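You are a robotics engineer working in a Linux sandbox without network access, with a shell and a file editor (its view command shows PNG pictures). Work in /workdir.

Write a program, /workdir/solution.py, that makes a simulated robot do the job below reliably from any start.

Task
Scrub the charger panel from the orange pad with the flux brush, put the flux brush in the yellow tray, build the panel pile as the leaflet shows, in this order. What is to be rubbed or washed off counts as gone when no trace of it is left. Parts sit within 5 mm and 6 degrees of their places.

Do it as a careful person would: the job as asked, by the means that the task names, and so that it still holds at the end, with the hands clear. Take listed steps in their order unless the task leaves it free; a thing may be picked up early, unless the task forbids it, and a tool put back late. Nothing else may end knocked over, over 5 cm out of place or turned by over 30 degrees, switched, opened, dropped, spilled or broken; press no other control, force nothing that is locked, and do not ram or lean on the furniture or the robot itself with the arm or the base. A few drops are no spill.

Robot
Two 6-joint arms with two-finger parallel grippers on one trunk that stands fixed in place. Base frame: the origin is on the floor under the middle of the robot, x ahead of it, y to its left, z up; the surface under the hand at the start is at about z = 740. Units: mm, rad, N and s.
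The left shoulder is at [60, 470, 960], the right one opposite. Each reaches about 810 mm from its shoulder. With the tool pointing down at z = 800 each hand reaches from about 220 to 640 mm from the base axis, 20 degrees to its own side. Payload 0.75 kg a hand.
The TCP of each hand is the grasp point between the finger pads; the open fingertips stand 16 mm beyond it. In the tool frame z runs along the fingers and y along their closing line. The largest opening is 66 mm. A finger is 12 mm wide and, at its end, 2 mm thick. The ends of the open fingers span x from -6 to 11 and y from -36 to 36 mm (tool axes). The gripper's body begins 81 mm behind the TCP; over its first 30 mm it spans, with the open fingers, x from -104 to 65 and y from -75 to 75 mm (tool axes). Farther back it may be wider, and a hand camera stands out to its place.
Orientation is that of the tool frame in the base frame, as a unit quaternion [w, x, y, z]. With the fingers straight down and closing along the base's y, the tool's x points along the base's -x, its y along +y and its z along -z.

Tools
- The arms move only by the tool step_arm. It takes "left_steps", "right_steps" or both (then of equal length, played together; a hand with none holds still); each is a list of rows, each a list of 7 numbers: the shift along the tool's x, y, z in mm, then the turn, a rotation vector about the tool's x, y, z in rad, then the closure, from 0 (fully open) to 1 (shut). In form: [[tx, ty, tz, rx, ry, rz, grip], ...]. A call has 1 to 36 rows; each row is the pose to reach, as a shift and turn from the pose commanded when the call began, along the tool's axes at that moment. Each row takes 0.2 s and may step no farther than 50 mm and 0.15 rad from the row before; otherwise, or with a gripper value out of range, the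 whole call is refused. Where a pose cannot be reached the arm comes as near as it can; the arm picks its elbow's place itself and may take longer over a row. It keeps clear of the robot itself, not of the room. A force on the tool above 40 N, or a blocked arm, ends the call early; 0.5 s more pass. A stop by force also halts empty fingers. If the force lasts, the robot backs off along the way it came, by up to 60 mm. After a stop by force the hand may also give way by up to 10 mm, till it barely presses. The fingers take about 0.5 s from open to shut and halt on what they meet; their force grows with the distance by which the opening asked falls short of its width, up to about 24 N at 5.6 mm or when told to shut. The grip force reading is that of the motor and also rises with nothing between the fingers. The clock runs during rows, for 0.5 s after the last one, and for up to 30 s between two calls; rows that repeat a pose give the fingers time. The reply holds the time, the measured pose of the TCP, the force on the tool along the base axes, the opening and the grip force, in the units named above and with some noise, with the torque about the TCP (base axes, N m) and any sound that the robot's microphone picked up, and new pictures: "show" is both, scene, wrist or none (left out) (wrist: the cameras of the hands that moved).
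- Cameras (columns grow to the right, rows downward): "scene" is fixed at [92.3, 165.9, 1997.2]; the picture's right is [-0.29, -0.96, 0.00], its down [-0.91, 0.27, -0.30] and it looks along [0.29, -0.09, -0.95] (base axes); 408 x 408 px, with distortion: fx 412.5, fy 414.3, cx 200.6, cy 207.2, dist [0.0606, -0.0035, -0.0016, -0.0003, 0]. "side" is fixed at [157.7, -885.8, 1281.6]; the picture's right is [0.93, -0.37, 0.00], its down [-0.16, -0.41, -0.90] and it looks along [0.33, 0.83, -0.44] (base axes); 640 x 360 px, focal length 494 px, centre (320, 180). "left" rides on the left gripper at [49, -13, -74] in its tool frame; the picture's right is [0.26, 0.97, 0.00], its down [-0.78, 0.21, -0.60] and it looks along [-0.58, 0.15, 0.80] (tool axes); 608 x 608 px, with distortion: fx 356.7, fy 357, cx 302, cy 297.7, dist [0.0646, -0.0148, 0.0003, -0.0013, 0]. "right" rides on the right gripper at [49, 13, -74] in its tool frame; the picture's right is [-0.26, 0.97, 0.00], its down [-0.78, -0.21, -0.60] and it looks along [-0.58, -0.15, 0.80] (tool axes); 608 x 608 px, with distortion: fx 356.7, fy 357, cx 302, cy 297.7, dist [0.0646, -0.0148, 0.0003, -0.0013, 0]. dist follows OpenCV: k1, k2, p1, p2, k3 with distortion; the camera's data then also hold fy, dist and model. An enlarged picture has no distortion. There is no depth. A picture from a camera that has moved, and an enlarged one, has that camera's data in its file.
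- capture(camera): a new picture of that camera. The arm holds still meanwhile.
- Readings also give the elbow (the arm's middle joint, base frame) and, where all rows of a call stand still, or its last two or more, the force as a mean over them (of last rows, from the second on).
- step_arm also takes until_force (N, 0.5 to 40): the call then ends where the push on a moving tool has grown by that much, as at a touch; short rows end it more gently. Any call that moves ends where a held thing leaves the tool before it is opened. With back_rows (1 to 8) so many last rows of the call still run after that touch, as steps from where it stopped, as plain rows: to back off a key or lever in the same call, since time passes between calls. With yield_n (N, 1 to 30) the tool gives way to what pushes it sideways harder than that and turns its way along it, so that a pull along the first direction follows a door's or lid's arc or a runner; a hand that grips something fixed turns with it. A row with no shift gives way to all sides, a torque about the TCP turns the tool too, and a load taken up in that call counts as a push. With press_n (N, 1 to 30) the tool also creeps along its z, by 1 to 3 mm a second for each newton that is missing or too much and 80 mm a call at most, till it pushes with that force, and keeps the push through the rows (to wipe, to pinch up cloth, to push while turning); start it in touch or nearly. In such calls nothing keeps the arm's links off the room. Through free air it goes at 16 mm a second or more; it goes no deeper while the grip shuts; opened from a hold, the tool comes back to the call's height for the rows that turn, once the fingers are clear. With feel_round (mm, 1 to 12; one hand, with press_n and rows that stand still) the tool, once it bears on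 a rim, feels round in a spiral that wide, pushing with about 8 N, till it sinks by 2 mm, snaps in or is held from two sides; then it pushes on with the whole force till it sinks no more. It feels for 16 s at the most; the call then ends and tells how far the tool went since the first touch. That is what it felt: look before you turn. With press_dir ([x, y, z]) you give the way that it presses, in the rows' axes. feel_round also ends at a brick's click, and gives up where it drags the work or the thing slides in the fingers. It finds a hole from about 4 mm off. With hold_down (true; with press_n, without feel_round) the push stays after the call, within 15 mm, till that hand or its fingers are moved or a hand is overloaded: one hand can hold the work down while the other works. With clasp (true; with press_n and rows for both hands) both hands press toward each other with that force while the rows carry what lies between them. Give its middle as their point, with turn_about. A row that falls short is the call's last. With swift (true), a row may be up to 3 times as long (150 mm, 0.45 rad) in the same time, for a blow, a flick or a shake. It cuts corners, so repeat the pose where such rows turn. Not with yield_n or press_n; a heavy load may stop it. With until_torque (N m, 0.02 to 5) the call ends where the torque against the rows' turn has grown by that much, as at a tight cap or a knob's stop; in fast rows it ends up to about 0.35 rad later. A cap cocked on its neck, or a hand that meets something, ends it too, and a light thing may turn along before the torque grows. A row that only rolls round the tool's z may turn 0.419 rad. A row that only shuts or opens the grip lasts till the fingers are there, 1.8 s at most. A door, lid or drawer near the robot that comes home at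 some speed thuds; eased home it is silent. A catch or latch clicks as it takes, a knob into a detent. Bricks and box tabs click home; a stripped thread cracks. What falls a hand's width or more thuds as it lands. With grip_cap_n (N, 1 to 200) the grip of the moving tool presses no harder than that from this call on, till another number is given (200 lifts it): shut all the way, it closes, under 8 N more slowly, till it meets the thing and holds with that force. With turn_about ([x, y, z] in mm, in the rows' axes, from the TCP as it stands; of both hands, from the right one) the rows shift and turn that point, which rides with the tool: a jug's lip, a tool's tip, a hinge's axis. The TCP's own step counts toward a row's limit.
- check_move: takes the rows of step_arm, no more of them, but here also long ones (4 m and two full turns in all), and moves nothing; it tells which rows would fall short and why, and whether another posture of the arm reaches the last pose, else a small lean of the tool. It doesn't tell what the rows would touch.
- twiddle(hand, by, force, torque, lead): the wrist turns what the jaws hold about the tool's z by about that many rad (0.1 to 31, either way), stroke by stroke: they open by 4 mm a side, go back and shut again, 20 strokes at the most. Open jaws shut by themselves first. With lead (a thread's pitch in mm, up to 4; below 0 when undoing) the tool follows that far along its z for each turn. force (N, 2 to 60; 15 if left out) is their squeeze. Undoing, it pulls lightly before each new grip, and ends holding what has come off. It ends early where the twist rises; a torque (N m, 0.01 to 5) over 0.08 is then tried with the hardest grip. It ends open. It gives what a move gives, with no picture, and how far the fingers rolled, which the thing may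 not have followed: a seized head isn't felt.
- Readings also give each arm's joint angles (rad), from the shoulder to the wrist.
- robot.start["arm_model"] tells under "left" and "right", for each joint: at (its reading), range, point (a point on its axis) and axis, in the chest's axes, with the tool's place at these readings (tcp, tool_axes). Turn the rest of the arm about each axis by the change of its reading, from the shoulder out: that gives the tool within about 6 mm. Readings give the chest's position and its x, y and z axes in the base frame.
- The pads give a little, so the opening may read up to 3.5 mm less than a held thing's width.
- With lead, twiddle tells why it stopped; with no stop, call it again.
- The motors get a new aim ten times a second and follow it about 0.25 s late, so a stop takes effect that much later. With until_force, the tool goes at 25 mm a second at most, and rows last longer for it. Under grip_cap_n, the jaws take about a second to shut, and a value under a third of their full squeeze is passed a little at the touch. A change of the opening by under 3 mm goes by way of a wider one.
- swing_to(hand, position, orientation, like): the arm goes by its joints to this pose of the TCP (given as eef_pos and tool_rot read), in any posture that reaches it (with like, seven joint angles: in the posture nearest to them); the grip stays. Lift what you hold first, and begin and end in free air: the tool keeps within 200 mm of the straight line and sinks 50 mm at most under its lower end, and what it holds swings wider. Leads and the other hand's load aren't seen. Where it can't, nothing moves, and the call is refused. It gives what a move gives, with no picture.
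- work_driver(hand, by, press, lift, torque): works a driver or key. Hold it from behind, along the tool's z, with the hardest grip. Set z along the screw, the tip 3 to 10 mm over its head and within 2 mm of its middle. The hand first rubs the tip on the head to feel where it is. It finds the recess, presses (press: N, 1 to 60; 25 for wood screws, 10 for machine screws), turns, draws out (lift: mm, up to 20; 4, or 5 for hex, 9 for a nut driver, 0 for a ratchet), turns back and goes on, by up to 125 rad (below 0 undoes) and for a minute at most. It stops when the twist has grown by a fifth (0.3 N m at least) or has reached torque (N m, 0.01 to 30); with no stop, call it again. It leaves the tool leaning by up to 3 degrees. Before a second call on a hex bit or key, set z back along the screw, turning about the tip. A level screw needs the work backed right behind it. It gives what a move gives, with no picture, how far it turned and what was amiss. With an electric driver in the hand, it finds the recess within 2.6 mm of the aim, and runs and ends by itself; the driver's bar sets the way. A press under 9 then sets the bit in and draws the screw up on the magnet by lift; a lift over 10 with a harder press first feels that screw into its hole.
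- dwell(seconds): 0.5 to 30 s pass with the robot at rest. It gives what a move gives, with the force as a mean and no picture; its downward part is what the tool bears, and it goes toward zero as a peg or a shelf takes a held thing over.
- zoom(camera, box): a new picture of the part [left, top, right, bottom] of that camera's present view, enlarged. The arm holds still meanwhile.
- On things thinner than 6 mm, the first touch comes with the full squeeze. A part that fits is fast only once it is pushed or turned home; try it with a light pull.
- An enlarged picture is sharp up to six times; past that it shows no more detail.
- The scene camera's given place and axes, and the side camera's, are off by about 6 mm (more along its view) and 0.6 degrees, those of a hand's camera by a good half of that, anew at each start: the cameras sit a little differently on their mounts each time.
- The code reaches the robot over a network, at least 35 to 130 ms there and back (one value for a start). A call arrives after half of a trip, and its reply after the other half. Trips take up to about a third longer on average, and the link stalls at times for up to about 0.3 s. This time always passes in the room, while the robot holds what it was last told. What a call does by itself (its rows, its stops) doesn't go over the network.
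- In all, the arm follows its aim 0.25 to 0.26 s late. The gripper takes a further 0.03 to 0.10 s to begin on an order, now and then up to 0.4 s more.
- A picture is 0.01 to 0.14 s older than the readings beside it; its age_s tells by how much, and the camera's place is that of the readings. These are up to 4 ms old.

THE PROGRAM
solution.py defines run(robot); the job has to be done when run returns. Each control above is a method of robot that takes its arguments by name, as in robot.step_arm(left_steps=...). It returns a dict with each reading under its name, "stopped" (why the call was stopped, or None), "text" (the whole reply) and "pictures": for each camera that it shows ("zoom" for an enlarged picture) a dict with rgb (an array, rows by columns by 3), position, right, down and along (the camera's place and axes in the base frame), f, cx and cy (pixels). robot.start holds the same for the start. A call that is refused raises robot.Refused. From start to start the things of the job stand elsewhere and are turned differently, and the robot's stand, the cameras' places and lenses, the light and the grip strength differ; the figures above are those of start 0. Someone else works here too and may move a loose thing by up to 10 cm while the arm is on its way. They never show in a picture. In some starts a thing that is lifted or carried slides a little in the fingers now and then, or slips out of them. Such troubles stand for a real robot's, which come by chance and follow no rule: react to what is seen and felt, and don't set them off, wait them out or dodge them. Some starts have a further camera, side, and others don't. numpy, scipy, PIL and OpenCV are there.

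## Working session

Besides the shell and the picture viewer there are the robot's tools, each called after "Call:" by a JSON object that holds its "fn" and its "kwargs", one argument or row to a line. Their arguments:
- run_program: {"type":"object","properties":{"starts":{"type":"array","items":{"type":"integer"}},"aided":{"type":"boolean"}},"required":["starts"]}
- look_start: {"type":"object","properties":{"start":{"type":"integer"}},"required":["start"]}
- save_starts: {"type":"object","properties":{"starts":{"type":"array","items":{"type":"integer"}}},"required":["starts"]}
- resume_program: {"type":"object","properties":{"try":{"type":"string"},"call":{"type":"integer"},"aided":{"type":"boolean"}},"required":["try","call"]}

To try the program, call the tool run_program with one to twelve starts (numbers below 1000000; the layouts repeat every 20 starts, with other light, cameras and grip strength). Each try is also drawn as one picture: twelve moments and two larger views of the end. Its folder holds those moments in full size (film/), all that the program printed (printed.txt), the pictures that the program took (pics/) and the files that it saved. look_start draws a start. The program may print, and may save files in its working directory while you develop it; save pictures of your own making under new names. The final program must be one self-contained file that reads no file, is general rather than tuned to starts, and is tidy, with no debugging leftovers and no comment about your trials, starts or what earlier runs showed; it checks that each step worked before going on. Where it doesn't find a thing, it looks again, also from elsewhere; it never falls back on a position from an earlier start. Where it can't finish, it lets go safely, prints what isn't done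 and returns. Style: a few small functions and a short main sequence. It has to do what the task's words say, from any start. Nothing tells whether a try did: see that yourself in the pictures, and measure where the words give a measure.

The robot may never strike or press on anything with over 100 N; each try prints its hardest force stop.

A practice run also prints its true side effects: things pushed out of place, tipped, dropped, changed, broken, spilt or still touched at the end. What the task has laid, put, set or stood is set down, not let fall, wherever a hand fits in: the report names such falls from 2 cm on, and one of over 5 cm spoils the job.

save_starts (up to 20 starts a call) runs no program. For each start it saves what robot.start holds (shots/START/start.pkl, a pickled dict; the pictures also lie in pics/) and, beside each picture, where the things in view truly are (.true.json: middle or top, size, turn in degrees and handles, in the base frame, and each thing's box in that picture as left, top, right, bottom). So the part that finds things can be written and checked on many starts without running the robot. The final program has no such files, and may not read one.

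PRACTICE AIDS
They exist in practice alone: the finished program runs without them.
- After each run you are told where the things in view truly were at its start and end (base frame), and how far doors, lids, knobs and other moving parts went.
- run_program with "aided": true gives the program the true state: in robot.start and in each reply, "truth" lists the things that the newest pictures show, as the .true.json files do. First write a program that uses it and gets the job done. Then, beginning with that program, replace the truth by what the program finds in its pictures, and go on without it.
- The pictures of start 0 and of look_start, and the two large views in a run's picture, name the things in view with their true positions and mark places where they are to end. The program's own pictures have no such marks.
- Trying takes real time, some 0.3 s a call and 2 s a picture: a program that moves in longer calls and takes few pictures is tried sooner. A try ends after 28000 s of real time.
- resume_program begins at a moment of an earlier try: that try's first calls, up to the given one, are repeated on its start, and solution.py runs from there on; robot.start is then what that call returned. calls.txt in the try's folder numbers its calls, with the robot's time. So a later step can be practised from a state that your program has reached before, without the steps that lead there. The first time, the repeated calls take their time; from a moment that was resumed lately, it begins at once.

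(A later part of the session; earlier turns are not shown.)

```bash
cd /workdir; cat src/e_cell.py
```

```text
# ---------------------------------------------------------------- the workplace

ON_BENCH = spread((30, 30, 0.01), (0.01, 0.01, 15))
ANYHOW = spread((30, 30, 10), (3, 3, 15))
ALL_ROUND = np.arange(0, 360, 10) * DEG
LAYOUT = [('carrier', [('carrier', np.eye(4))], 1), ('tray', [('tray', np.eye(4))], 1),
          ('pad', [('pad', np.eye(4)), ('panel', raised(PARTS_DOWN, PAD))], 1),
          ('panel', [('panel', np.eye(4))], 5), ('brush', [('brush', ON_ITS_SIDE)], 1)]


def place(group, T):
    return [Thing(kind, T @ local) for kind, local in group]


def shift(things, D):
    for thing in things:
        thing.T = D @ thing.T


def neighbours(cell, things, reach=260):
    return [other for other in cell.but(things) if distance(other.T, things[0].T) < reach and other.kind != 'leaflet']


def upright(thing):
    """A frame at the thing whose z axis points up."""
    return pose(thing.T[:3, 3])


class Cell:
    """The robot and what is known of the things round it."""

    def __init__(self, robot):
        self.robot, self.reply = robot, robot.start
        self.scene = robot.start['pictures']['scene']
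        self.scene_error = np.zeros(6)
        self.things, self.pile, self.area = [], [], None
        self.fixed = [((0, -2000, 0), (2000, 2000, BENCH)), ((-260, -620, 760), (170, 620, 835)), ((-230, -40, 0), (-130, 40, 2000))]
        self.arms = [Arm(self, 'left'), Arm(self, 'right')]

    def call(self, name, **arguments):
        try:
            reply = getattr(self.robot, name)(**arguments)
        except self.robot.Refused as refusal:
            raise Trouble(f'{name} was refused: {refusal}')
        if 'left_eef_pos' in reply:
            self.reply = reply
        for arm in self.arms:
            if arm.held:
                arm.held.T = arm.tool @ arm.in_hand
        return reply

    def all(self, *kinds):
        return [thing for thing in self.things if thing.kind in kinds]

    def one(self, kind):
        return self.all(kind)[0]

    def but(self, things):
        return [thing for thing in self.things if thing not in things]

    def blocks(self, arm=None, without=()):
        """Everything that this arm must keep clear of, as inverse poses and half sizes of boxes."""
        boxes = [(np.eye(4), *box) for box in self.fixed]
        boxes += [(thing.T, *box) for thing in self.but(without) for box in thing.model.blocks]
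        for other in self.arms:
            if arm and other is not arm:
                balls = other.balls(other.q)[0]
                boxes += [(np.eye(4), (part[:, :3] - part[:, 3:]).min(0), (part[:, :3] + part[:, 3:]).max(0))
                          for part in (balls[:-12], balls[-12:-9], balls[-9:-6], balls[-6:])]
        return (np.array([inv(T @ pose(np.add(low, high) / 2)) for T, low, high in boxes]),
                np.array([np.subtract(high, low) / 2 for _, low, high in boxes]))

    def scene_camera(self, error):
        return camera_pose(self.scene) @ pose(error[:3], error[3:])

    def scene_view(self, points):
        """An enlarged picture of these points from the scene camera."""
        C = self.scene_camera(self.scene_error)
        pixels, size = View.of(self.scene, C).pixels(points), len(self.scene['rgb'])
        half = np.clip(np.ptp(pixels, axis=0).max() / 2 + 8, size / 12, size / 2)
        middle = np.clip((pixels.min(0) + pixels.max(0)) / 2, half, size - half)
        box = [int(round(v)) for v in (*(middle - half), *(middle + half))]
        blockers = np.vstack([arm.balls(arm.q)[0] + [0, 0, 0, 4] for arm in self.arms])
        return View.of(self.call('zoom', camera='scene', box=box)['pictures']['zoom'], C, blockers)

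    def close_up(self, things, margin=15):
        points = np.vstack([apply(thing.T, thing.shell()) for thing in things])
        return self.scene_view(np.vstack([points + [dx, dy, 0] for dx in (-margin, margin) for dy in (-margin, margin)]))

    def overview(self):
        return self.scene_view([(x, y, BENCH) for x in (200, 760) for y in (-560, 620)])

    def hand_view(self, arm):
        picture = self.call('capture', camera=arm.hand)['pictures'][arm.hand]
        fingers = finger_balls(arm.reading('grip_width'))
        fingers = np.c_[apply(arm.tool, fingers[:, :3]), fingers[:, 3] + 1.5]
        return View.of(picture, arm.camera(arm.read_joints(), arm.errors), fingers)


def candidates(view, group, centre, reach, yaws=ALL_ROUND):
    """Where on the bench the group may stand, as (score, things)."""
    T = flat(*centre, 0)
    return [(score, place(group, D @ T)) for score, D in search(view, place(group, T), T[:3, 3], reach, -np.asarray(yaws), 4.0, -UP)]


def facing_right(view, things, choices):
    """Of the turns that look much alike, the one that fits best."""
    def agreement(things):
        drawn, owner = draw(view, things)
        mask = cv2.dilate((owner > 0).astype(np.uint8), np.ones((5, 5))) > view.hidden
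        a, b = detail(drawn)[mask], detail(view.rgb)[mask]
        return (a * b).sum() / np.sqrt((a * a).sum() * (b * b).sum() + 1e-9)

    hub, tried = upright(things[0]), []
    for turn in choices:
        spun = moved(things, hub @ pose(turn=(0, 0, turn)) @ inv(hub))
        found = fit(view, spun, hub, ON_BENCH, reaches=(6, 3))
        tried.append((agreement(moved(spun, found.D)), moved(spun, found.D)))
    return max(tried, key=lambda item: item[0])[1]


def label_side(view, T):
    """The carrier's pose, turned so that its label lies at -y."""
    grey = view.rgb.min(2)
    def brightness(T):
        strip = apply(T, [(x, y, FLOOR) for x in range(-28, 29) for y in (-97, -96, -95)])
        return cv2.remap(grey, np.float32(view.pixels(strip))[None], None, cv2.INTER_LINEAR).mean()

    return max((T, T @ pose(turn=(0, 0, np.pi))), key=brightness)


def confirm(cell, things, sigma=ON_BENCH, others=()):
    """Look closely at things that were found roughly; returns the picture if they are there, and corrects their poses."""
    view, first = cell.close_up(things), things[0]
    shift(things, fit(view, things, upright(first), sigma, others, reaches=(16, 8, 4)).D)
    if first.kind == 'carrier':
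        shift(things, label_side(view, facing_right(view, things, (0, np.pi / 2))[0].T) @ inv(first.T))
    for thing in things:
        if thing.kind == 'panel' and first.kind != 'carrier':
            thing.T = facing_right(view, [thing], (0, np.pi))[0].T
    found = fit(view, things, upright(first), sigma, others, reaches=(4, 3))
    shift(things, found.D)
    DEBUG(view, first, replace(found, D=np.eye(4)), cell)
    return view if found.holds(6, 0.2 if first.kind == 'leaflet' else 0.5) else None


def discover(cell, guesses, known, sigma=ON_BENCH, patience=4):
    """Look closely at the best guesses that are none of the known things; yields those that hold, with their pictures."""
    tried = []
    for _, things in sorted(guesses, key=lambda guess: -guess[0]):
        first = things[0]
        if first.T[0, 3] < 180 or any(other.kind == first.kind and np.linalg.norm((first.T - other.T)[:2, 3]) < 50 for other in known + tried):
            continue
        tried += [replace(first), first]
        view = confirm(cell, things, sigma)
        if view:
            yield things, view
        elif not (patience := patience - 1):
            return


def survey(cell):
    """Find all the things, and from them the shelf and the wall cabinet."""
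    sights = []
    for name, group, count in LAYOUT + [('rack', RACK, 1), ('leaflet', [('leaflet', LEANING)], 1)]:
        middle = np.mean([thing.T[:2, 3] for thing in cell.all('panel', 'carrier')] or [(480, 0)], axis=0)
        centre, reach, yaws = {'rack': (middle + [0, 370], 180, np.arange(-130, -49, 5) * DEG),
                               'leaflet': (middle + [200, -60], 200, np.arange(-110, -69, 5) * DEG)}.get(name, ((480, 0), 560, ALL_ROUND))
        for attempt in range(3):
            overview = cell.overview() if attempt or not sights else overview
            found = list(itertools.islice(discover(cell, candidates(overview, group, centre, reach, yaws), cell.things), count))
            cell.things += [thing for things, _ in found for thing in things]
            sights, count = sights + found, count - len(found)
            if not count:
                break
        else:
            raise Trouble(f'no {name} was found')
    left = cell.one('holder').T[1, 3] + 150
    cell.fixed += [((middle[0], left, 0), (2000, 2000, 2000)), ((middle[0] + 290, -2000, 1050), (2000, 2000, 2000))]
    cell.area = cv2.convexHull(np.float32(np.vstack([apply(t.T, t.shell())[:, :2] for t in cell.but(cell.all('leaflet'))])))
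    return sights


def open_groups(cell):
    """The things that can be seen from above, in groups that move as one."""
    rack = cell.one('holder')
    standing = [sheet for sheet in cell.all(*THICK) if sheet not in cell.pile and distance(sheet.T, rack.T) < 120]
    groups = [[cell.one('carrier')] + cell.pile, [rack] + standing]
    return groups + [[thing] for thing in cell.but(sum(groups, []) + cell.all('leaflet') + [arm.held for arm in cell.arms])]


def follow_up(cell, things, sigma=ON_BENCH, view=None):
    """Correct the poses of things that are about where they were; tells whether they are."""
    view = view or cell.close_up(things)
    found = fit(view, things, upright(things[0]), sigma, neighbours(cell, things), reaches=(14, 6, 3))
    DEBUG(view, things[0], found, cell)
    if found.holds(6, 0.6):
        shift(things, found.D)
    return found.holds(6, 0.6)


def find_again(cell, things):
    """Search the whole bench for things that were moved or have fallen."""
    first = things[0]
    heights = [0, max([FLOOR] + [sheet.T[2, 3] - BENCH + 1 for sheet in cell.pile if sheet.kind != 'panel'])]
    shapes = [[(first.kind, raised(way, height))] for way in RESTING.get(first.kind, []) for height in heights]
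    foot = inv(flat(*first.T[:2, 3], yaw_of(first.T)))
    known = [thing for thing in cell.but(things) if thing not in cell.pile[:len(cell.pile) // 3 * 3]]
    for _ in range(2):
        overview = cell.overview()
        guesses = [guess for group in shapes or [[(thing.kind, foot @ thing.T) for thing in things]]
                   for guess in candidates(overview, group, (480, 0), 560)]
        for found, _ in discover(cell, guesses, known, ANYHOW if shapes else ON_BENCH, 6):
            return shift(things, found[0].T @ inv(first.T))
    raise Trouble(f'the {first.kind} was not found again')


def refresh(cell):
    """Look at everything anew."""
    lost = [things for things in open_groups(cell) if not follow_up(cell, things, ANYHOW if things[0].kind in RESTING else ON_BENCH)]
    for things in sorted(lost, key=lambda things: things[0].kind == 'pad'):
        find_again(cell, things)


def stow(arm):
    """Draw the arm straight back and up from wherever it starts, then turn it out of the picture."""
    folded = np.r_[arm.q[0], PARKED[1:3], arm.q[3], PARKED[4], arm.q[5]]
    high = np.r_[folded[0], -0.55, 1.75, folded[3], 1.9, folded[5]]
    way = [arm.q, high, np.r_[PARKED[0], high[1:3], 0, high[4], PARKED[5]], PARKED]
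    arm.follow(np.vstack([joint_line(a, b, 15)[1:] for a, b in zip(way, way[1:])]))
    arm.take_over()


def viewpoints(cell, arm, count):
    """Postures, as unlike each other as can be, from which the hand's camera sees a panel."""
    rng, blocks, options = np.random.default_rng(0), cell.blocks(arm), []
    panels = [panel for panel in cell.all('panel') if panel.T[2, 2] > 0]
    for _ in range(1500):
        panel = panels[rng.integers(len(panels))]
        C = axes((0, 0, 0), (*rng.uniform(-0.7, 0.7, 2), -1), (0, 1, 0)) @ pose(turn=(0, 0, rng.uniform(-np.pi, np.pi)))
        q = inverse(arm.hand, pose(panel.T[:3, 3] - C[:3, 2] * rng.uniform(200, 260)) @ C @ inv(arm.mount))
        if q is not None and np.abs(q[[3, 5]]).max() < 2 and q[2] > 0.8 and arm.clearance(q, blocks)[0] > 55:
            options.append(q)
    if len(options) < count:
        raise Trouble(f'the {arm.hand} hand has no view of a panel')
    chosen = [min(options, key=lambda q: np.abs(q[3:] - [0, 1.3, 0.5]).sum())]
    while len(chosen) < count:
        chosen.append(max(options, key=lambda q: min(np.linalg.norm((q - c) * [2, 2, 1, 1, 1.5, 0.5]) for c in chosen)))
    return chosen[:1] + sorted(chosen[1:], key=lambda q: q[5])


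def adjust(cell, panels, sightings):
    """Fit the errors of both arms and of all cameras, and the panels' places, to every sighting."""
    def unpack(x):
        return x[:6], (x[6:18], x[18:30]), [panel.T @ flat(*v, 0) for panel, v in zip(panels, x[30:].reshape(-1, 3))]

    def residuals(x):
        scene, errors, poses = unpack(x)
        out = [x / sigma]
        for arm, joints, view, matches in sightings:
            C = arm.camera(joints, errors[cell.arms.index(arm)]) if arm else cell.scene_camera(scene)
            out.append(misses(replace(view, C=C), poses, matches).ravel())
        return np.concatenate(out)

    per_arm = np.r_[np.array([0.7, 0.7, 0.7, 3, 3, 3]) * DEG, spread(2.5, 0.3)]
    sigma = np.r_[spread((5, 5, 10), 0.5), per_arm, per_arm, np.tile([100, 100, 1], len(panels))]
    start = np.r_[cell.scene_error, cell.arms[0].errors, cell.arms[1].errors, np.zeros(3 * len(panels))]
    solved = least_squares(residuals, start, x_scale='jac', loss='soft_l1', max_nfev=10)
    before = cell.scene_camera(cell.scene_error)
    cell.scene_error, errors, poses = unpack(solved.x)
    for arm, found in zip(cell.arms, errors):
        arm.errors = found
    for thing in cell.but(panels):
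        seen = cell.scene_camera(cell.scene_error) @ inv(before) @ thing.T
        eye, height = cell.scene_camera(cell.scene_error)[:3, 3], thing.T[2, 3]
        point = eye + (seen[:3, 3] - eye) * (height - eye[2]) / (seen[2, 3] - eye[2])
        thing.T = pose(point - thing.T[:3, 3]) @ thing.T
    for panel, T in zip(panels, poses):
        panel.T = T


def calibrate(cell, sights):
    """Let each hand look at the panels from several sides, to learn where it truly is."""
    panels = [panel for panel in cell.all('panel') if panel.T[2, 2] > 0]
    sightings = []
    for things, view in sights:
        if things[0] in panels:
            matches = fit(view, things, upright(things[0]), spread(20, 2), reaches=(4, 3)).matches
            sightings.append((None, None, view, [matches[0] + panels.index(things[0])] + matches[1:]))
    for arm in cell.arms:
        seen = 0
        for q in viewpoints(cell, arm, 5):
            arm.travel(q)
            view = cell.hand_view(arm)
            centre = view.C[:3, 3] + view.C[:3, 2] * 230
            near = [panel for panel in panels if np.linalg.norm(panel.T[:3, 3] - centre) < 230]
            fits = [fit(view, panels, view.C, spread(15, 5), start=D, reaches=(12, 6, 3)) for _, D in
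                    search(view, near, centre, 25 if seen else 60, np.array([0] if seen else [-4, 0, 4]) * DEG, 2.5)[:1 if seen else 3]]
            best = max(fits, key=lambda found: found.good, default=None)
            if best and best.holds(20):
                sightings.append((arm, arm.read_joints(), view, best.matches))
                adjust(cell, panels, sightings)
                seen += 1
        arm.park()
        if seen < 3:
            raise Trouble(f'the {arm.hand} hand could not be calibrated')
```

```bash
cd /workdir; cat src/f_panels.py src/g_plates.py
```

```text
# ---------------------------------------------------------------- taking and setting down

NEAR = spread((15, 15, 3), (0.7, 0.7, 8))
IN_HAND = spread(8, 8)


@dataclass
class Hold:
    G: np.ndarray        # the tool's pose in the thing's frame
    opening: float
    widths: tuple        # the least and the most that the shut fingers may read
    cost: float


def room(arm, poses, blocks, **how):
    """The least gap on the way through these tool poses; far below zero where the arm cannot follow them."""
    path = []
    for T in poses:
        path.append(inverse(arm.hand, T))
        if path[-1] is None or np.abs(path[-1] - path[-min(2, len(path))]).max() > 1.1:
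            return -1000.0
    return min(arm.clearance(path, blocks, **how).min(), 5 + 20 * (HIGH - np.abs(path))[:, [3, 5]].min())


def backed(T, way):
    return T @ pose((0, 0, -way))


def clear_height(cell, T):
    """How far a thing at T has to be raised to be free of the carrier's posts, or of its neighbours."""
    return max(35.0, BENCH + 95 - T[2, 3]) if distance(cell.one('carrier').T, T) < 130 else 35.0


def look(cell, arm, thing, sigma=NEAR):
    """Correct a thing's pose from a picture of the hand's camera."""
    view = cell.hand_view(arm)
    for reaches in ((12, 5, 3), (32, 14, 6, 3)):
        found = fit(view, [thing], upright(thing), sigma, neighbours(cell, [thing]), reaches=reaches)
        DEBUG(view, thing, found, cell)
        if found.holds(min(10, len(thing.model.marks) // 6), 0.55):
            return shift([thing], found.D)
    raise Trouble(f'the {thing.kind} is not where it was')


def approach(cell, arm, thing, T, opening, sigma=NEAR):
    """Bring the hand to where it sees the thing and has a straight way on to T, and look."""
    blocks = cell.blocks(arm, [thing])
    options = [backed(T, 75), raised(backed(T, 45), 25), raised(T, 60), backed(T, 40), raised(T, 25)]
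    arm.travel(next((V for V in options if room(arm, [V, *between(V, T, 20)], blocks, opening=opening, skip=3) > 4), T), opening=opening)
    look(cell, arm, thing, sigma)


def grasp(arm, thing, least, most):
    arm.width = arm.grip(0)
    SAY('width', arm.width)
    if not least <= arm.width <= most:
        raise Trouble(f'the fingers missed the {thing.kind}')
    arm.held, arm.in_hand = thing, inv(arm.tool) @ thing.T


def holding(arm):
    return arm.held is not None and arm.reading('grip_width') > 0.45 * arm.width


def check_hold(cell, arm):
    """Feel that the thing is still in the fingers and, for a panel held from above, see how it lies in them."""
    if not holding(arm):
        raise Trouble(f'the {arm.held.kind} has slipped out of the fingers')
    if arm.held.kind == 'panel' and arm.width > 6:
        look(cell, arm, arm.held, IN_HAND)
        arm.in_hand = inv(arm.tool) @ arm.held.T


def take(cell, arm, thing, hold):
    """Take a thing from above and lift it clear."""
    approach(cell, arm, thing, raised(thing.T @ hold.G, 18), hold.opening)
    arm.glide(raised(thing.T @ hold.G, 18), within=2.5)
    look(cell, arm, thing)
    T, arm.came_from = thing.T @ hold.G, thing.T
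    arm.glide(raised(T, 13), pace=0.2, within=1.2)
    arm.glide(T, pace=0.15)
    NOTE('at hold', arm, T)
    if arm.tool[2, 3] - T[2, 3] > 3.5:
        raise Trouble(f'the fingers did not get down beside the {thing.kind}')
    grasp(arm, thing, *hold.widths)
    arm.glide(raised(T, clear_height(cell, thing.T)), pace=0.25)
    check_hold(cell, arm)


def carry(cell, arm, goal):
    """Bring the held thing over its goal."""
    arm.travel(raised(goal, clear_height(cell, goal)) @ inv(arm.in_hand))
    check_hold(cell, arm)


def set_down(cell, arm, goal, within=0.9):
    T, height = goal @ inv(arm.in_hand), clear_height(cell, goal)
    arm.glide(raised(T, height), raised(T, 22), pace=0.3, within=2.5 * within)
    arm.glide(raised(T, 6), pace=0.15, within=within)
    NOTE('over goal', arm, raised(T, 6))
    arm.glide(T, pace=0.1)
    NOTE('at goal', arm, T)
    arm.held.T, arm.held = goal, None
    arm.grip(arm.width + 8)
    arm.glide(raised(T, 14), pace=0.12)
    arm.glide(raised(T, height), pace=0.4)


def panel_holds():
    """The ways to hold a panel by one of its transformers, the tool leaning about its closing line."""
    holds = []
    for x, (closing, middle, opening, widths, cost), sign, lean in itertools.product(
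            (-60, -20, 20, 60), (((1, 0, 0), (5.3, -8), 34, (16, 26), 0), ((0, 1, 0), (4, -7), 25, (12, 19), 8)), (1, -1),
            np.array([0, 12, -12, 24, -24, 32, -32, 39, -39, 46, -46]) * DEG):
        z = rot(np.multiply(closing, lean)) @ -UP
        tips = np.array([x + middle[0], middle[1], 5.5 + 6 * abs(np.sin(lean))]) + z * [5, 5, 0]
        G = axes(tips, z, np.multiply(closing, sign)) @ pose((-2.5, 0, -16))
        holds.append(Hold(G, opening, widths, cost + 25 * lean ** 2 + abs(x) / 10))
    return holds


PANEL_HOLDS = panel_holds()


def hold_rooms(cell, panel, T):
    """The room that each hold leaves each arm over a panel at T."""
    rooms, height = [], clear_height(cell, T)
    for arm in cell.arms:
        blocks = cell.blocks(arm, [panel])
        rooms.append([room(arm, [raised(T @ hold.G, h) for h in (0, height / 2, height)], blocks, opening=hold.opening, skip=3)
                      for hold in PANEL_HOLDS])
    return np.array(rooms)


def best_hold(cell, *rooms):
    """Cost, arm and hold for a move between places with these rooms."""
    least = np.min(rooms, axis=0)
    costs = np.where(least > 4, [hold.cost for hold in PANEL_HOLDS] + 2 * np.maximum(12 - least, 0), np.inf)
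    arm, hold = np.unravel_index(costs.argmin(), costs.shape)
    return costs.min(), cell.arms[arm], PANEL_HOLDS[hold]


# ---------------------------------------------------------------- plates pinched at an edge

THIN = (0.4, 6)


@dataclass
class Pinch:
    point: tuple         # where the fingers cross the edge, in the thing's frame
    inward: tuple        # the way from there into the plate
    span: float          # how far off the opposite support is
    depth: float
    angle: float         # of the fingers, in the plate's plane
    side: int            # on which side of the plate the tool's y axis lies

    def edge(self, T):
        """A frame on the edge of the plate lying at T: x into the plate, z up."""
        normal = T[:3, 2] * np.sign(T[2, 2])
        return axes(apply(T, self.point), normal, np.cross(normal, T[:3, :3] @ self.inward))

    @property
    def G(self):
        tips = np.add(self.point, np.multiply(self.inward, self.depth))
        return axes(tips, rot(UP * self.angle) @ self.inward, UP * self.side) @ pose((-2.5, 0, -16))


def hinged(span, tilt, drop=0.0):
    """An edge's pose in its frame when the plate is tilted about its opposite support, which lies `drop` lower."""
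    return pose((span, 0, -drop), (0, tilt, 0)) @ pose((-span, 0, drop))


def laying(pinch, G, goal, tilt, steep, height):
    """Tool poses that bring the far edge down first, then lower the near edge on the lower finger and draw out."""
    E = pinch.edge(goal)
    local = inv(E) @ goal @ G
    depth = apply(local, (2.5, 0, 16))[0]
    down = E @ hinged(pinch.span, tilt) @ local
    last = E @ pose((min(10, depth / 2), 0, 3), (0, steep, 0)) @ pose((-depth, 0, WIDE / 2)) @ local
    way = E[:3, 0]
    return [raised(down, height), down, last, pose(-18 * way + UP) @ last, pose(-35 * way + 45 * UP) @ last]


def best_laying(cell, arm, pinch, goal, blocks, least):
    """The flattest way to lay a plate at its goal that leaves the arm room, as (cost, tilt, steep)."""
    best, height, G = (np.inf, 0, 0), clear_height(cell, goal), pinch.G
    for tilt in np.arange(10, 51, 5) * DEG:
        above, down = laying(pinch, G, goal, tilt, tilt, height)[:2]
        first = room(arm, [above, down], blocks, opening=0, skip=3)
        if first < 5:
            continue
        for steep in max(tilt, least) + np.arange(0, 25, 6) * DEG:
            last, out, away = laying(pinch, G, goal, tilt, steep, height)[2:]
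            gap = min(first, room(arm, [down, *between(down, last, 30, 0.2), out, away], blocks, opening=WIDE, skip=4) + 4)
            if gap >= 5 and steep < tilt + 30 * DEG:
                best = min(best, ((tilt + steep) / DEG / 3 + 2 * max(14 - gap, 0), tilt, steep))
        if tilt / DEG / 1.5 > best[0]:
            break
    return best


def measure_plate(cell, arm):
    """See from above how the pinched plate lies in the fingers."""
    check_hold(cell, arm)
    plate = arm.held
    view = cell.close_up([plate])
    for reaches in ((16, 6, 3), (45, 16, 6, 3)):
        found = fit(view, [plate], plate.T, spread((12, 12, 0.4), (0.3, 0.3, 6)), neighbours(cell, [plate]), reaches=reaches)
        DEBUG(view, plate, found, cell)
        if found.holds(8, 0.6):
            arm.in_hand = inv(arm.tool) @ found.D @ plate.T
            return


def lay(cell, arm, pinch, goal, tilt, steep):
    def poses():
        return laying(pinch, inv(arm.in_hand), goal, tilt, steep, clear_height(cell, goal))

    arm.travel(poses()[0])
    measure_plate(cell, arm)
    above, down, last, out, away = poses()
    arm.glide(raised(above, -12), pace=0.3, within=1.0)
    NOTE('above', arm, raised(above, -12))
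    for T in between(raised(above, -12), raised(down, 1), 22):
        arm.glide(T, pace=0.15)
        NOTE('down', arm, T)
    check_hold(cell, arm)
    arm.held.T, arm.held = goal, None
    way = between(down, last, 4, 0.02)
    arm.glide(*way, openings=np.minimum(np.linspace(4, 1.3 * WIDE, len(way)), WIDE), pace=0.2)
    NOTE('last', arm, last)
    SNAP(cell, arm)
    arm.glide(out, pace=0.2)
    arm.glide(away, pace=0.4)


# ---------------------------------------------------------------- sheets

SHEET_OPENING = 26.0


def sheet_goals(T):
    """The poses in which a sheet lies the same as at T."""
    return [T @ pose(turn=turn) for turn in np.vstack([np.zeros(3), np.eye(3) * np.pi])]


def drawing_out(sheet, pinch):
    """Tool poses from above the standing sheet to the pinch, and up out of the rack."""
    return [sheet.T @ pose((0, way, 0)) @ pinch.G for way in (45, 0, 58)]


def plan_sheet(cell, sheet, goal):
    plans = []
    for arm in cell.arms:
        blocks = cell.blocks(arm, [sheet])
        for x, angle, side in itertools.product((0, -22, 22, -44, 44), np.array([0, -20, 20, -38, 38]) * DEG, (1, -1)):
            pinch, cost = Pinch((x, 93, 0), (0, -1, 0), 172, 22, angle, side), abs(x) / 10 + abs(angle) * 10
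            if cost + 12 > min([plan[0] for plan in plans], default=np.inf) or room(arm, drawing_out(sheet, pinch), blocks, opening=SHEET_OPENING) < 5:
                continue
            for T in sheet_goals(goal):
                more, tilt, steep = best_laying(cell, arm, pinch, T, blocks, 22 * DEG)
                plans.append((cost + more, arm, pinch, T, tilt, steep))
    best = min(plans, key=lambda plan: plan[0], default=[np.inf])
    if best[0] == np.inf:
        raise Trouble(f'no way to bring the {sheet.kind} to the carrier')
    return best[1:]


def move_sheet(cell, sheet, goal):
    arm, pinch, goal, tilt, steep = plan_sheet(cell, sheet, goal)
    SAY(arm.hand, pinch, tilt / DEG, steep / DEG)
    arm.travel(raised(drawing_out(sheet, pinch)[0], 25), opening=SHEET_OPENING)
    look(cell, arm, sheet, spread((3, 3, 1), (0.5, 0.5, 1)))
    above, at, up = drawing_out(sheet, pinch)
    arm.glide(above, within=2)
    arm.glide(at, pace=0.25, within=2)
    NOTE('at sheet', arm, at)
    grasp(arm, sheet, *THIN)
    arm.glide(up, pace=0.2)
    lay(cell, arm, pinch, goal, tilt, steep)


# ---------------------------------------------------------------- turning a panel over

LIFT_OPENINGS = np.linspace(36, 6, 7)


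def panel_pinches():
    """The places on a panel's edges where a finger fits in between the parts, with their costs."""
    long_edges = [(-43, ((-7.5, 0), (-3, -20), (-12.5, 20), (-2, -38), (-15, 38))), (43, ((7, 0), (3, -20), (9.5, 20), (-2, -40), (10, 40)))]
    sites = [((x + step, y), (0, -np.sign(y)), 86, angle) for y, ways in long_edges for x, angle in ways for step in (0, -40, 40)]
    sites += [((80, -32), (-1, 0), 160, angle) for angle in (0, -20, 20, -40)] + [((-80, 32), (1, 0), 160, angle) for angle in (0, -20, -40)]
    return [(np.hypot(*point) / 5 + abs(angle) / 4, Pinch((*point, BOARD / 2), (*inward, 0), span, 14, angle * DEG, side))
            for point, inward, span, angle in sites for side in (1, -1)]


def lifting(panel, pinch, tilt):
    """Tool poses that put the lower finger under the edge, then raise that edge about the far parts till the board lies along it."""
    E = pinch.edge(panel.T)
    local = inv(E) @ panel.T @ pinch.G
    edges = [hinged(pinch.span - 9, angle, 15)[:3, 3] for angle in np.linspace(0, tilt, len(LIFT_OPENINGS))]
    slack = np.linspace(4.5, -1, len(edges))
    poses = [E @ pose(edge, (0, tilt, 0)) @ pose((0, 0, opening / 2 - gap)) @ local for edge, opening, gap in zip(edges, LIFT_OPENINGS, slack)]
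    return [backed(poses[0], 28)] + poses


def lift_options(cell, panel):
    """The ways to pick up a panel that lies parts down, best first, as (cost, arm, pinch, tilt)."""
    options = []
    for arm in cell.arms:
        blocks = cell.blocks(arm, [panel])
        for cost, pinch in panel_pinches():
            ways = []
            for tilt in np.arange(30, 56, 5) * DEG:
                poses = lifting(panel, pinch, tilt)
                gap = room(arm, poses + [raised(poses[-1], 35)], blocks, opening=LIFT_OPENINGS[0], skip=4)
                if gap > 4:
                    ways.append((cost + tilt / DEG / 2 + 2 * max(12 - gap, 0), arm, pinch, tilt))
            options += sorted(ways, key=lambda way: way[0])[:1]
    return sorted(options, key=lambda option: option[0])


def lift_by_edge(cell, arm, panel, pinch, tilt):
    approach(cell, arm, panel, lifting(panel, pinch, tilt)[0], LIFT_OPENINGS[0])
    arm.glide(lifting(panel, pinch, tilt)[0], within=2.5)
    look(cell, arm, panel)
    near, under, *rising = lifting(panel, pinch, tilt)
    arm.glide(backed(under, 18), pace=0.2, within=1.0)
    arm.glide(under, pace=0.15)
    NOTE('under', arm, under)
    SNAP(cell, arm)
    arm.glide(*rising, openings=LIFT_OPENINGS[1:], pace=0.15)
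    NOTE('risen', arm, rising[-1])
    SNAP(cell, arm)
    grasp(arm, panel, *THIN)
    arm.in_hand = inv(pinch.G)
    arm.glide(raised(arm.tool, 35), pace=0.25)
    SNAP(cell, arm)
    check_hold(cell, arm)
```

```bash
cd /workdir; cat src/h_brush.py src/i_pile.py; cat dev/debug.py dev/t10.py dev/world.py
```

```text
# ---------------------------------------------------------------- the brush

BRISTLES = (57, -31.8)
PATCHES = (-41, 0, 41)


def brush_holds(brush):
    """Holds on the slanted neck from above, the tool leaning towards the handle."""
    up, across = np.sign(brush.T[2, 2]), np.array([0.56, 0.83, 0])
    for lean, side in itertools.product(np.array([0, 10, 20, 30]) * DEG, (1, -1)):
        z = rot(-across * lean * up) @ (-UP * up)
        tips = np.array([7, -2, 0]) + z * (5.3 - 6 * np.sin(lean)) / np.cos(lean)
        yield Hold(axes(tips, z, across * side) @ pose((-2.5, 0, -16)), 30, (6, 16), lean * 10)


def strokes(panel, middle, heading, roll):
    """Poses of the brush, rolled onto one edge of its bristles, that sweep it sideways over one patch of the panel."""
    along = (panel.T[:3, :3].T @ [np.cos(heading), np.sin(heading), 0])[:2]
    sideways = np.array([along[1], -along[0]])
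    spots = [(middle, 4)] + [np.clip((middle, 4) + 45 * side * sideways + lane * along, (middle - 21, -26), (middle + 21, 33))
                             for lane in (0, 10, -10) for side in (1, -1)]
    rolled = pose(turn=(np.pi / 2 - roll, 0, 0)) @ pose((-BRISTLES[0], -BRISTLES[1], 5 * np.sign(roll)))
    return [flat(*apply(panel.T, (*spot, 0))[:2], heading, panel.T[2, 3]) @ rolled for spot in spots]


def best_strokes(arm, G, panel, middle, blocks):
    """The strokes for a patch with the brush as upright as there is room for, and their cost."""
    best, handle = (np.inf, None), apply(inv(G), [(-91, 18, 0), (-91, 30, 0), (-50, 10, 0)])
    for roll in np.arange(16, 65, 8):
        for heading in np.arange(0, 360, 10) * DEG if roll < best[0] else []:
            poses = strokes(panel, middle, heading, -np.sign(G[2, 2]) * roll * DEG)
            gap = room(arm, [T @ G for T in [raised(poses[0], 30)] + poses], blocks, opening=12, load=handle, skip=3)
            cost = roll + 2 * max(14 - gap, 0)
            if gap > 5 and cost < best[0]:
                best = cost, poses
    return best


def tray_goal(cell, arm, G):
    """The room and the pose for laying the brush in the middle of the tray, whichever way round suits the arm."""
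    blocks, lying = cell.blocks(arm, cell.all('brush')), RESTING['brush'][int(G[2, 2] > 0)]
    goals = [cell.one('tray').T @ flat(0, 0, turn * DEG, TRAY) @ lying for turn in (90, -90)]
    return max(((room(arm, [raised(T @ G, 35), T @ G], blocks, opening=20, skip=3), T) for T in goals), key=lambda way: way[0])


def take_brush(cell, panel=None):
    """Take the brush in a hold that suits the tray and, if one is given, the panel."""
    brush, plans = cell.one('brush'), []
    for arm in cell.arms:
        blocks = cell.blocks(arm, [brush])
        for hold in brush_holds(brush):
            gap = room(arm, [brush.T @ hold.G, raised(brush.T @ hold.G, 35)], blocks, opening=hold.opening, skip=3)
            if gap > 1 and tray_goal(cell, arm, hold.G)[0] > 4:
                scrubbing = np.mean([best_strokes(arm, hold.G, panel, middle, blocks)[0] for middle in PATCHES]) if panel else 0
                plans.append((hold.cost + 2 * max(10 - gap, 0) + scrubbing, arm, hold))
    cost, arm, hold = min(plans, key=lambda plan: plan[0], default=(np.inf, None, None))
    if cost == np.inf:
        raise Trouble('no way to take the brush')
    SAY('brush', cost, arm.hand, hold.cost)
    take(cell, arm, brush, hold)
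    return arm


def scrub_patch(cell, arm, panel, middle):
    G = inv(arm.in_hand)
    poses = best_strokes(arm, G, panel, middle, cell.blocks(arm, [arm.held]))[1]
    if not poses:
        raise Trouble('no way to bring the brush to the panel')
    centre, *turns_at = [T @ G for T in poses]
    SAY('patch', middle, twist(poses[0])[3:] / DEG)
    arm.travel(raised(centre, 30))
    arm.glide(raised(centre, 8), pace=0.3, within=1.5)
    for depth in (1, 3, 5, 7):
        arm.glide(raised(centre, -depth), pace=0.12)
        lag = arm.tool[2, 3] - centre[2, 3] + depth
        NOTE(f'touch {depth}', arm, raised(centre, -depth))
        if lag > 2:
            break
    depth = np.clip(depth + 3 - lag, -3, 7)
    arm.glide(*[raised(T, -depth) for T in turns_at * 2 + [centre]], pace=0.35)
    NOTE('scrubbed', arm, raised(centre, -depth))
    arm.glide(raised(centre, 30))
    check_hold(cell, arm)


def dirty_patches(cell, panel):
    """Where one of the panel's four like boards is browner than the cleanest of them."""
    view = cell.close_up([panel])
    if not follow_up(cell, [panel], view=view):
        raise Trouble('the panel is not where it was')
    grid = np.mgrid[-79.75:80:0.5, -31.75:38:0.5].transpose(1, 2, 0)
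    pixels = np.float32(view.pixels(apply(panel.T, level(grid.reshape(-1, 2), 0)))).reshape(grid.shape)
    boards = np.float32(cv2.remap(view.rgb, pixels, None, cv2.INTER_LINEAR)).reshape(4, 80, -1, 3)
    plain = (boards[..., 1].min(0) > 0.6 * np.median(boards[..., 1])) & (boards.max((0, 3)) < 250)
    plain[:5] = plain[-5:] = False
    smooth = np.array([cv2.GaussianBlur(board * plain[..., None], (0, 0), 5) for board in boards]) + 3
    tints = smooth[..., :2] / smooth[..., 2:]
    haze = ((tints - tints.min(0)) * [1, 3]).min(-1).reshape(grid.shape[:2])
    SAY('haze', [haze[np.abs(grid[..., 0] - middle) < 28].max() for middle in PATCHES])
    return [middle for middle in PATCHES if haze[np.abs(grid[..., 0] - middle) < 28].max() > 0.045]


def scrub(cell):
    """Scrub till no flux is seen, and then once more all over for what is too faint to see."""
    pad = cell.one('pad')
    panel = min([p for p in cell.all('panel') if p.T[2, 2] < 0], key=lambda p: distance(p.T, pad.T))
    arm, dirty = take_brush(cell, panel), PATCHES
    for _ in range(4):
        for middle in dirty:
            scrub_patch(cell, arm, panel, middle)
        arm.park()
        dirty = dirty_patches(cell, panel)
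        if not dirty:
            for middle in PATCHES:
                scrub_patch(cell, arm, panel, middle)
            return
    raise Trouble('flux is left on the panel')


def put_brush_away(cell):
    brush, tray = cell.one('brush'), cell.one('tray')
    if brush in [arm.held for arm in cell.arms] or not in_tray(brush, tray):
        arm = next((arm for arm in cell.arms if arm.held), None) or take_brush(cell)
        if not follow_up(cell, [tray]):
            raise Trouble('the tray is not where it was')
        goal = tray_goal(cell, arm, inv(arm.in_hand))[1]
        carry(cell, arm, goal)
        set_down(cell, arm, goal, 2.5)
        arm.park()
    view = cell.close_up([tray])
    if not (follow_up(cell, [tray], view=view) and follow_up(cell, [brush], view=view) and in_tray(brush, tray)):
        raise Trouble('the brush does not lie in the tray')


def in_tray(brush, tray):
    return np.all(np.abs(apply(inv(tray.T) @ brush.T, brush.model.marks)) < (49, 117, 26))


# ---------------------------------------------------------------- the pile

def leaflet():
    """The parts of the pile from the bottom up, each with its pose in the carrier."""
    floor = FLOOR
    for sheet in ('separator', 'separator', 'cover'):
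        yield 'panel', pose((0, 45.5, floor))
        yield 'panel', pose((0, -45.5, floor))
        yield sheet, pose((0, 0, floor + PANEL + THICK[sheet] / 2))
        floor += PANEL + THICK[sheet]


def free_spots(cell, panel):
    """Poses on the pad or the bench where the panel lies clear of everything, those between the arms first."""
    pad, shell = cell.one('pad'), panel.shell(20)
    on_pad = [pad.T @ flat(0, 0, yaw, PAD) for yaw in (0, np.pi)]
    grid = [flat(x, y, yaw * DEG) for x in range(240, 660, 30) for y in range(-360, 420, 30) for yaw in range(0, 360, 30)
            if cv2.pointPolygonTest(cell.area, (x, y), True) > 30]
    spots = []
    for poses, without in ((on_pad, [panel, pad]), (sorted(grid, key=lambda T: abs(T[1, 3]) + T[0, 3] / 3), [panel])):
        back, half = cell.blocks(without=without)
        spots += [T for T in poses if min(cv2.pointPolygonTest(cell.area, point, True) for point in apply(T, level(rect(0, 0, 160, 86), 0))[:, :2].tolist()) > -15
                  and gaps(level(apply(T, shell), 0)[None], (back[1:], half[1:]))[0] > 14]
    return spots


def plan_hop(cell, panels, target):
    """The best move to a free spot from which a panel can be brought to where the target's rooms are."""
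    plans = []
    for panel in panels:
        start, count = hold_rooms(cell, panel, panel.T), 0
        for spot in free_spots(cell, panel)[:150]:
            rooms = hold_rooms(cell, panel, spot)
            cost, arm, hold = best_hold(cell, start, rooms)
            plans.append((cost + best_hold(cell, rooms, target)[0], arm, panel, hold, spot))
            count += plans[-1][0] < np.inf
            if count > 12:
                break
        if count:
            return min(plans, key=lambda plan: plan[0])[1:]
    return None


def plan_turning(cell, panel, target):
    """The best way to turn a panel over onto a free spot, if possible one from which it can go on to the target."""
    options, plans = lift_options(cell, panel)[:24], []
    for spot in free_spots(cell, panel)[:250] if options else []:
        onward = None
        for cost, arm, pinch, lift in options:
            more, tilt, steep = best_laying(cell, arm, pinch, spot, cell.blocks(arm, [panel]), 30 * DEG)
            if more < np.inf:
                onward = onward or min(best_hold(cell, hold_rooms(cell, panel, spot), target)[0], 80)
                plans.append((cost + more + onward, onward < 80, arm, pinch, lift, spot, tilt, steep))
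        if sum(plan[1] for plan in plans) > 12:
            break
    return min(plans, key=lambda plan: plan[0])[2:] if plans else None


def move_panel(cell, arm, panel, hold, goal):
    seen = panel.T
    take(cell, arm, panel, hold)
    if distance(seen, goal) < 30:
        goal = arm.came_from @ inv(seen) @ goal
    carry(cell, arm, goal)
    set_down(cell, arm, goal)
    arm.park()


def turn_over(cell, panel, arm, pinch, lift, spot, tilt, steep):
    SAY('turn', arm.hand, pinch, lift / DEG, twist(spot), tilt / DEG, steep / DEG)
    lift_by_edge(cell, arm, panel, pinch, lift)
    lay(cell, arm, pinch, spot, tilt, steep)
    arm.park()
    if not follow_up(cell, [panel]):
        raise Trouble('the panel does not lie where it was laid')


def choose(cell, goal):
    """The next thing to do to fill a panel's place: (function, its arguments, the panel if that brings it there)."""
    loose = [panel for panel in cell.all('panel') if panel not in cell.pile]
    astray = [p for p in loose if distance(p.T, cell.one('carrier').T) < 130 or p.T[2, 3] > BENCH + PAD + 4 + PANEL * (p.T[2, 2] < 0)]
    face_up = [panel for panel in astray or loose if panel.T[2, 2] > 0]
    other = cell.one('carrier').T @ pose((0, -apply(inv(cell.one('carrier').T), goal[:3, 3])[1], goal[2, 3] - BENCH + 20))
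    plans = []
    for panel in face_up:
        start = hold_rooms(cell, panel, panel.T)
        cost, arm, hold = best_hold(cell, start, hold_rooms(cell, panel, goal))
        plans.append((cost + 15 * (best_hold(cell, start, hold_rooms(cell, panel, other))[0] < np.inf), arm, panel, hold, goal))
    if plans and min(plan[0] for plan in plans) < np.inf:
        plan = min(plans, key=lambda plan: plan[0])[1:]
        return move_panel, plan, plan[1]
    target = hold_rooms(cell, loose[0], goal)
    for panel in [panel for panel in astray or loose if panel not in face_up]:
        if plan := plan_turning(cell, panel, target):
            return turn_over, (panel, *plan), None
    if plan := plan_hop(cell, face_up, target):
        return move_panel, plan, None
    raise Trouble('no way to bring a panel to the carrier')


def in_place(cell, thing, local):
    """Look from above whether a thing lies in its place in the carrier."""
    carrier = cell.one('carrier')
    view = cell.close_up([carrier])
    if not (follow_up(cell, [carrier], view=view) and follow_up(cell, [thing], view=view)):
        raise Trouble(f'the {thing.kind} does not lie in the carrier')
    goals = [carrier.T @ local] if thing.kind == 'panel' else sheet_goals(carrier.T @ local)
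    off = min((twist(inv(goal) @ thing.T) for goal in goals), key=lambda off: np.linalg.norm(off[3:]))
    SAY('off', thing.kind, off / spread(1, 1))
    TRUE(cell)
    return np.linalg.norm(off[:2]) < (2.5 if thing.kind == 'panel' else 4.5) and np.linalg.norm(off[3:]) < 2 * DEG


def add_panel(cell, local):
    for _ in range(5):
        action, arguments, panel = choose(cell, cell.one('carrier').T @ local)
        SAY('next', action.__name__, [a.hand if isinstance(a, Arm) else twist(a.T).round(1) if isinstance(a, Thing) else (a.cost, a.G[:3, 2:].T) if isinstance(a, Hold) else '' for a in arguments])
        action(cell, *arguments)
        if panel and in_place(cell, panel, local):
            return cell.pile.append(panel)
    raise Trouble('the panel does not lie in its place')


def add_sheet(cell, kind, local):
    carrier = cell.one('carrier')
    sheet = min([sheet for sheet in cell.all(kind) if sheet not in cell.pile], key=lambda sheet: distance(sheet.T, carrier.T))
    if distance(sheet.T, carrier.T) > 130:
        move_sheet(cell, sheet, carrier.T @ local)
        for arm in cell.arms:
            arm.park()
    if not in_place(cell, sheet, local):
        raise Trouble(f'the {kind} does not lie in its place')
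    cell.pile.append(sheet)


import pickle, time, traceback
np.set_printoptions(precision=2, suppress=True, linewidth=170)
def truth_errors(cell, truth):
    names={'panel':'charger panel','carrier':'panel carrier','brush':'flux brush','tray':'yellow tray','pad':'orange pad','holder':'sheet holder','separator':'separator sheet','cover':'cardboard cover','leaflet':'leaflet'}
    out=[]
    for t in cell.things:
        c=[u for u in truth if u['name']==names[t.kind] and 'centre' in u]
        if c:
            u=min(c,key=lambda u:np.linalg.norm(u['centre'][:2]-t.T[:2,3]))
            out.append(f"{t.kind[:4]} {np.round(t.T[:2,3]-u['centre'][:2],1)} {(yaw_of(t.T)/DEG-u['yaw']+180)%360-180:.1f}")
    print('; '.join(out))
def save_state(cell,name='state.pkl'):
    pickle.dump(dict(things=[(t.kind,t.T) for t in cell.things],fixed=cell.fixed,scene=cell.scene,scene_error=cell.scene_error,
        arms=[dict(errors=a.errors,mount=a.mount,sent=a.sent,bias=a.bias,band=a.band,heading=a.heading,opening=a.opening,in_hand=a.in_hand,held=cell.things.index(a.held) if a.held else None) for a in cell.arms],reply={k:v for k,v in cell.reply.items() if k!='pictures'}),open(name,'wb'))
def load_state(robot,path,moving=True):
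    s=pickle.load(open(path,'rb'))
    robot.start.setdefault('pictures',{})
    for k in ('scene','left','right'): robot.start['pictures'].setdefault(k,s['scene'])
    cell=Cell(robot); cell.things=[Thing(*t) for t in s['things']]; cell.fixed=s['fixed']; cell.scene=s['scene']; cell.scene_error=s['scene_error']
    for a,d in zip(cell.arms,s['arms']):
        for k,v in d.items():
            if moving or k in('errors','mount'): setattr(a,k,v)
        if a.held is not None: a.held=cell.things[a.held]
    return cell
SHOT=[0]
def overlay(view,things):
    drawn,owner=draw(view,things); im=view.rgb.copy()
    e=cv2.Canny(drawn,60,120)>0; im[e]=(im[e]*0.4+np.array([255,0,255])*0.6); return im
def DEBUG(view,thing,found,cell):
    SHOT[0]+=1
    T=found.D@thing.T; d=np.r_[T[:3,3]-thing.T[:3,3],twist(found.D)[3:]/DEG]
    print(f'look {SHOT[0]} {thing.kind} {found.good}/{found.visible}',d.round(1))
    cv2.imwrite(f'look{SHOT[0]:03d}.jpg',overlay(view,moved([thing],found.D))[...,::-1])
    pickle.dump((view.rgb,view.K,view.C,view.hidden,thing.kind,thing.T,[(t.kind,t.T) for t in cell.things if t is not thing]),open(f'look{SHOT[0]:03d}.pkl','wb'))
def NOTE(text,arm,T):
    print(text,f't={arm.cell.reply["time"]:.0f}','off',np.r_[arm.tool[:3,3]-T[:3,3],twist(arm.tool@inv(T))[3:]/DEG].round(1),'F',arm.reading('force'))
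def TRUTH(reply,*names):
    for t in reply.get('truth',[]):
        if 'centre' in t and any(n in t['name'] for n in names): print('   true',t['name'],t['centre'],t['yaw'],t['tilt'],t['foot_top_z'])
def LOG(arm,q,off):
    print('  err',((arm.q-q)*1000).round(1),'cmd-read',((arm.sent-arm.read_joints()+arm.sag(arm.q))*1000).round(1),'head',arm.heading.astype(int),np.linalg.norm(off[:3]).round(1))
def SNAP(cell,arm):
    SHOT[0]+=1
    r=cell.robot.capture(camera=arm.hand); cv2.imwrite(f'look{SHOT[0]:03d}.jpg',r['pictures'][arm.hand]['rgb'][...,::-1]); print('snap',SHOT[0])
def pile_truth(cell):
    r=cell.robot.zoom(camera='scene',box=[60,60,340,340]); ts=[t for t in r.get('truth',[]) if 'centre' in t]
    c=[t for t in ts if t['name']=='panel carrier']
    if not c: return
    C=flat(*c[0]['centre'][:2],c[0]['yaw']*DEG)
    print('   TRUE carrier',c[0]['centre'],c[0]['yaw'],[(t['name'][:4],apply(inv(C),t['centre']).round(1).tolist(),t['yaw']-c[0]['yaw'],t['tilt']) for t in ts if t is not c[0] and np.linalg.norm(np.subtract(t['centre'],c[0]['centre'])[:2])<130])
def SAY(*a): print(*a)
def TRUE(cell): pass
from world import *
import time
def SAY(*a): pass
def dry(n):
    c=world(n); t0=time.time(); print('layout',n,flush=True)
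    panel=[p for p in c.all('panel') if p.T[2,2]<0][0]
    S.take=lambda cell,arm,thing,hold: print('  brush',arm.hand,round(hold.cost,1),[(round(r[0]),round(yaw_of(r[1][0])/DEG)) for m in PATCHES for r in [best_strokes(arm,hold.G,panel,m,cell.blocks(arm,[thing]))]]) or setattr(thing,'T',tray_goal(cell,arm,hold.G)[1])
    try: take_brush(c,panel)
    except Trouble as e: print('  ',e); c.one('brush').T=c.one('tray').T@flat(0,0,np.pi/2,TRAY)@ON_ITS_SIDE
    out=[]
    for kind,local in leaflet():
        goal=c.one('carrier').T@local
        if kind!='panel':
            s=min([s for s in c.all(kind) if s not in c.pile],key=lambda s:distance(s.T,goal)); s.T=goal; c.pile.append(s); continue
        while True:
            t1=time.time()
            try: action,args,p=choose(c,goal)
            except Trouble as e: print('  ',' '.join(out),e); return
            dt=f'[{time.time()-t1:.0f}s]' if time.time()-t1>3 else ''
            if action is move_panel:
                arm,pn,hold,T=args; pn.T=T; out.append(f"{arm.hand[0].upper()}{hold.cost:.0f}"+('' if p else f'hop({T[0,3]:.0f},{T[1,3]:.0f},{yaw_of(T)/DEG:.0f})')+dt)
            else:
                pn,arm,pinch,lift,T,tilt,steep=args; pn.T=T
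                out.append(f"FLIP{arm.hand[0].upper()}({pinch.point[0]:.0f},{pinch.point[1]:.0f},a{pinch.angle/DEG:.0f},lift{lift/DEG:.0f})->({T[0,3]:.0f},{T[1,3]:.0f},{yaw_of(T)/DEG:.0f},t{tilt/DEG:.0f},s{steep/DEG:.0f})"+dt)
            if p: c.pile.append(p); break
    print('  ',' '.join(out),f'{time.time()-t0:.0f}s',flush=True)
for n in sys.argv[1:]: dry(int(n))
import sys, json, glob
sys.path.insert(0,'/workdir/dev')
from fake import *
class Still:
    class Refused(Exception): pass
    def __init__(s,n):
        s.start=pickle.load(open(f'/workdir/shots/{n}/start.pkl','rb'))
def set_q(cell,arm,q):
    cell.reply[f'{arm.hand}_joint angles']=np.insert(q-arm.errors[:6],2,0); arm.sent=q
def world(n):
    r=Still(n); cell=Cell(r); cell.reply=dict(r.start)
    for a in cell.arms: set_q(cell,a,PARKED)
    seen=[]
    for f in glob.glob(f'/workdir/shots/{n}/pics/*.true.json'):
        for t in json.load(open(f))['things']:
            if 'centre' in t and not any(u['name']==t['name'] and u['centre']==t['centre'] for u in seen): seen.append(t)
    def T(t,z=BENCH): return flat(*t['centre'][:2],t['yaw']*DEG,z)
    for t in seen:
        nm=t['name']
        if nm=='charger panel': cell.things.append(Thing('panel',T(t) if t['tilt']<90 else T(t)@raised(PARTS_DOWN,PAD)))
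        if nm=='panel carrier': cell.things.append(Thing('carrier',T(t)))
        if nm=='flux brush': cell.things.append(Thing('brush',T(t)@ON_ITS_SIDE))
        if nm=='yellow tray': cell.things.append(Thing('tray',T(t)))
        if nm=='orange pad': cell.things.append(Thing('pad',T(t)))
        if nm=='leaflet': cell.things.append(Thing('leaflet',T(t)@LEANING))
        if nm=='cardboard cover': cell.things+=place(RACK,flat(*t['centre'][:2],(t['yaw']-90)*DEG)@pose((40,0,0)))
    if not cell.all('pad'):
        p=[t for t in cell.all('panel') if t.T[2,2]<0][0]; cell.things.append(Thing('pad',flat(*p.T[:2,3],yaw_of(p.T))))
    middle=np.mean([t.T[:2,3] for t in cell.all('panel','carrier')],axis=0)
    if not cell.all('tray'): cell.things.append(Thing('tray',flat(middle[0]+60,middle[1]-470,-90*DEG)))
    if not cell.all('leaflet'): cell.things.append(Thing('leaflet',flat(middle[0]+275,middle[1]-60,-90*DEG)@LEANING))
    left = cell.one('holder').T[1, 3] + 150
    cell.fixed += [((middle[0], left, 0), (2000, 2000, 2000)), ((middle[0] + 290, -2000, 1050), (2000, 2000, 2000))]
    cell.area = cv2.convexHull(np.float32(np.vstack([apply(t.T, t.shell())[:, :2] for t in cell.but(cell.all('leaflet'))])))
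    return cell
if __name__=='__main__':
    for n in range(20):
        c=world(n)
        print(n,' '.join(f"{t.kind[:2]}{'v' if t.kind=='panel' and t.T[2,2]<0 else ''}({t.T[0,3]:.0f},{t.T[1,3]:.0f},{yaw_of(t.T)/DEG:.0f})" for k in ('carrier','panel','brush','holder') for t in c.all(k)))
```

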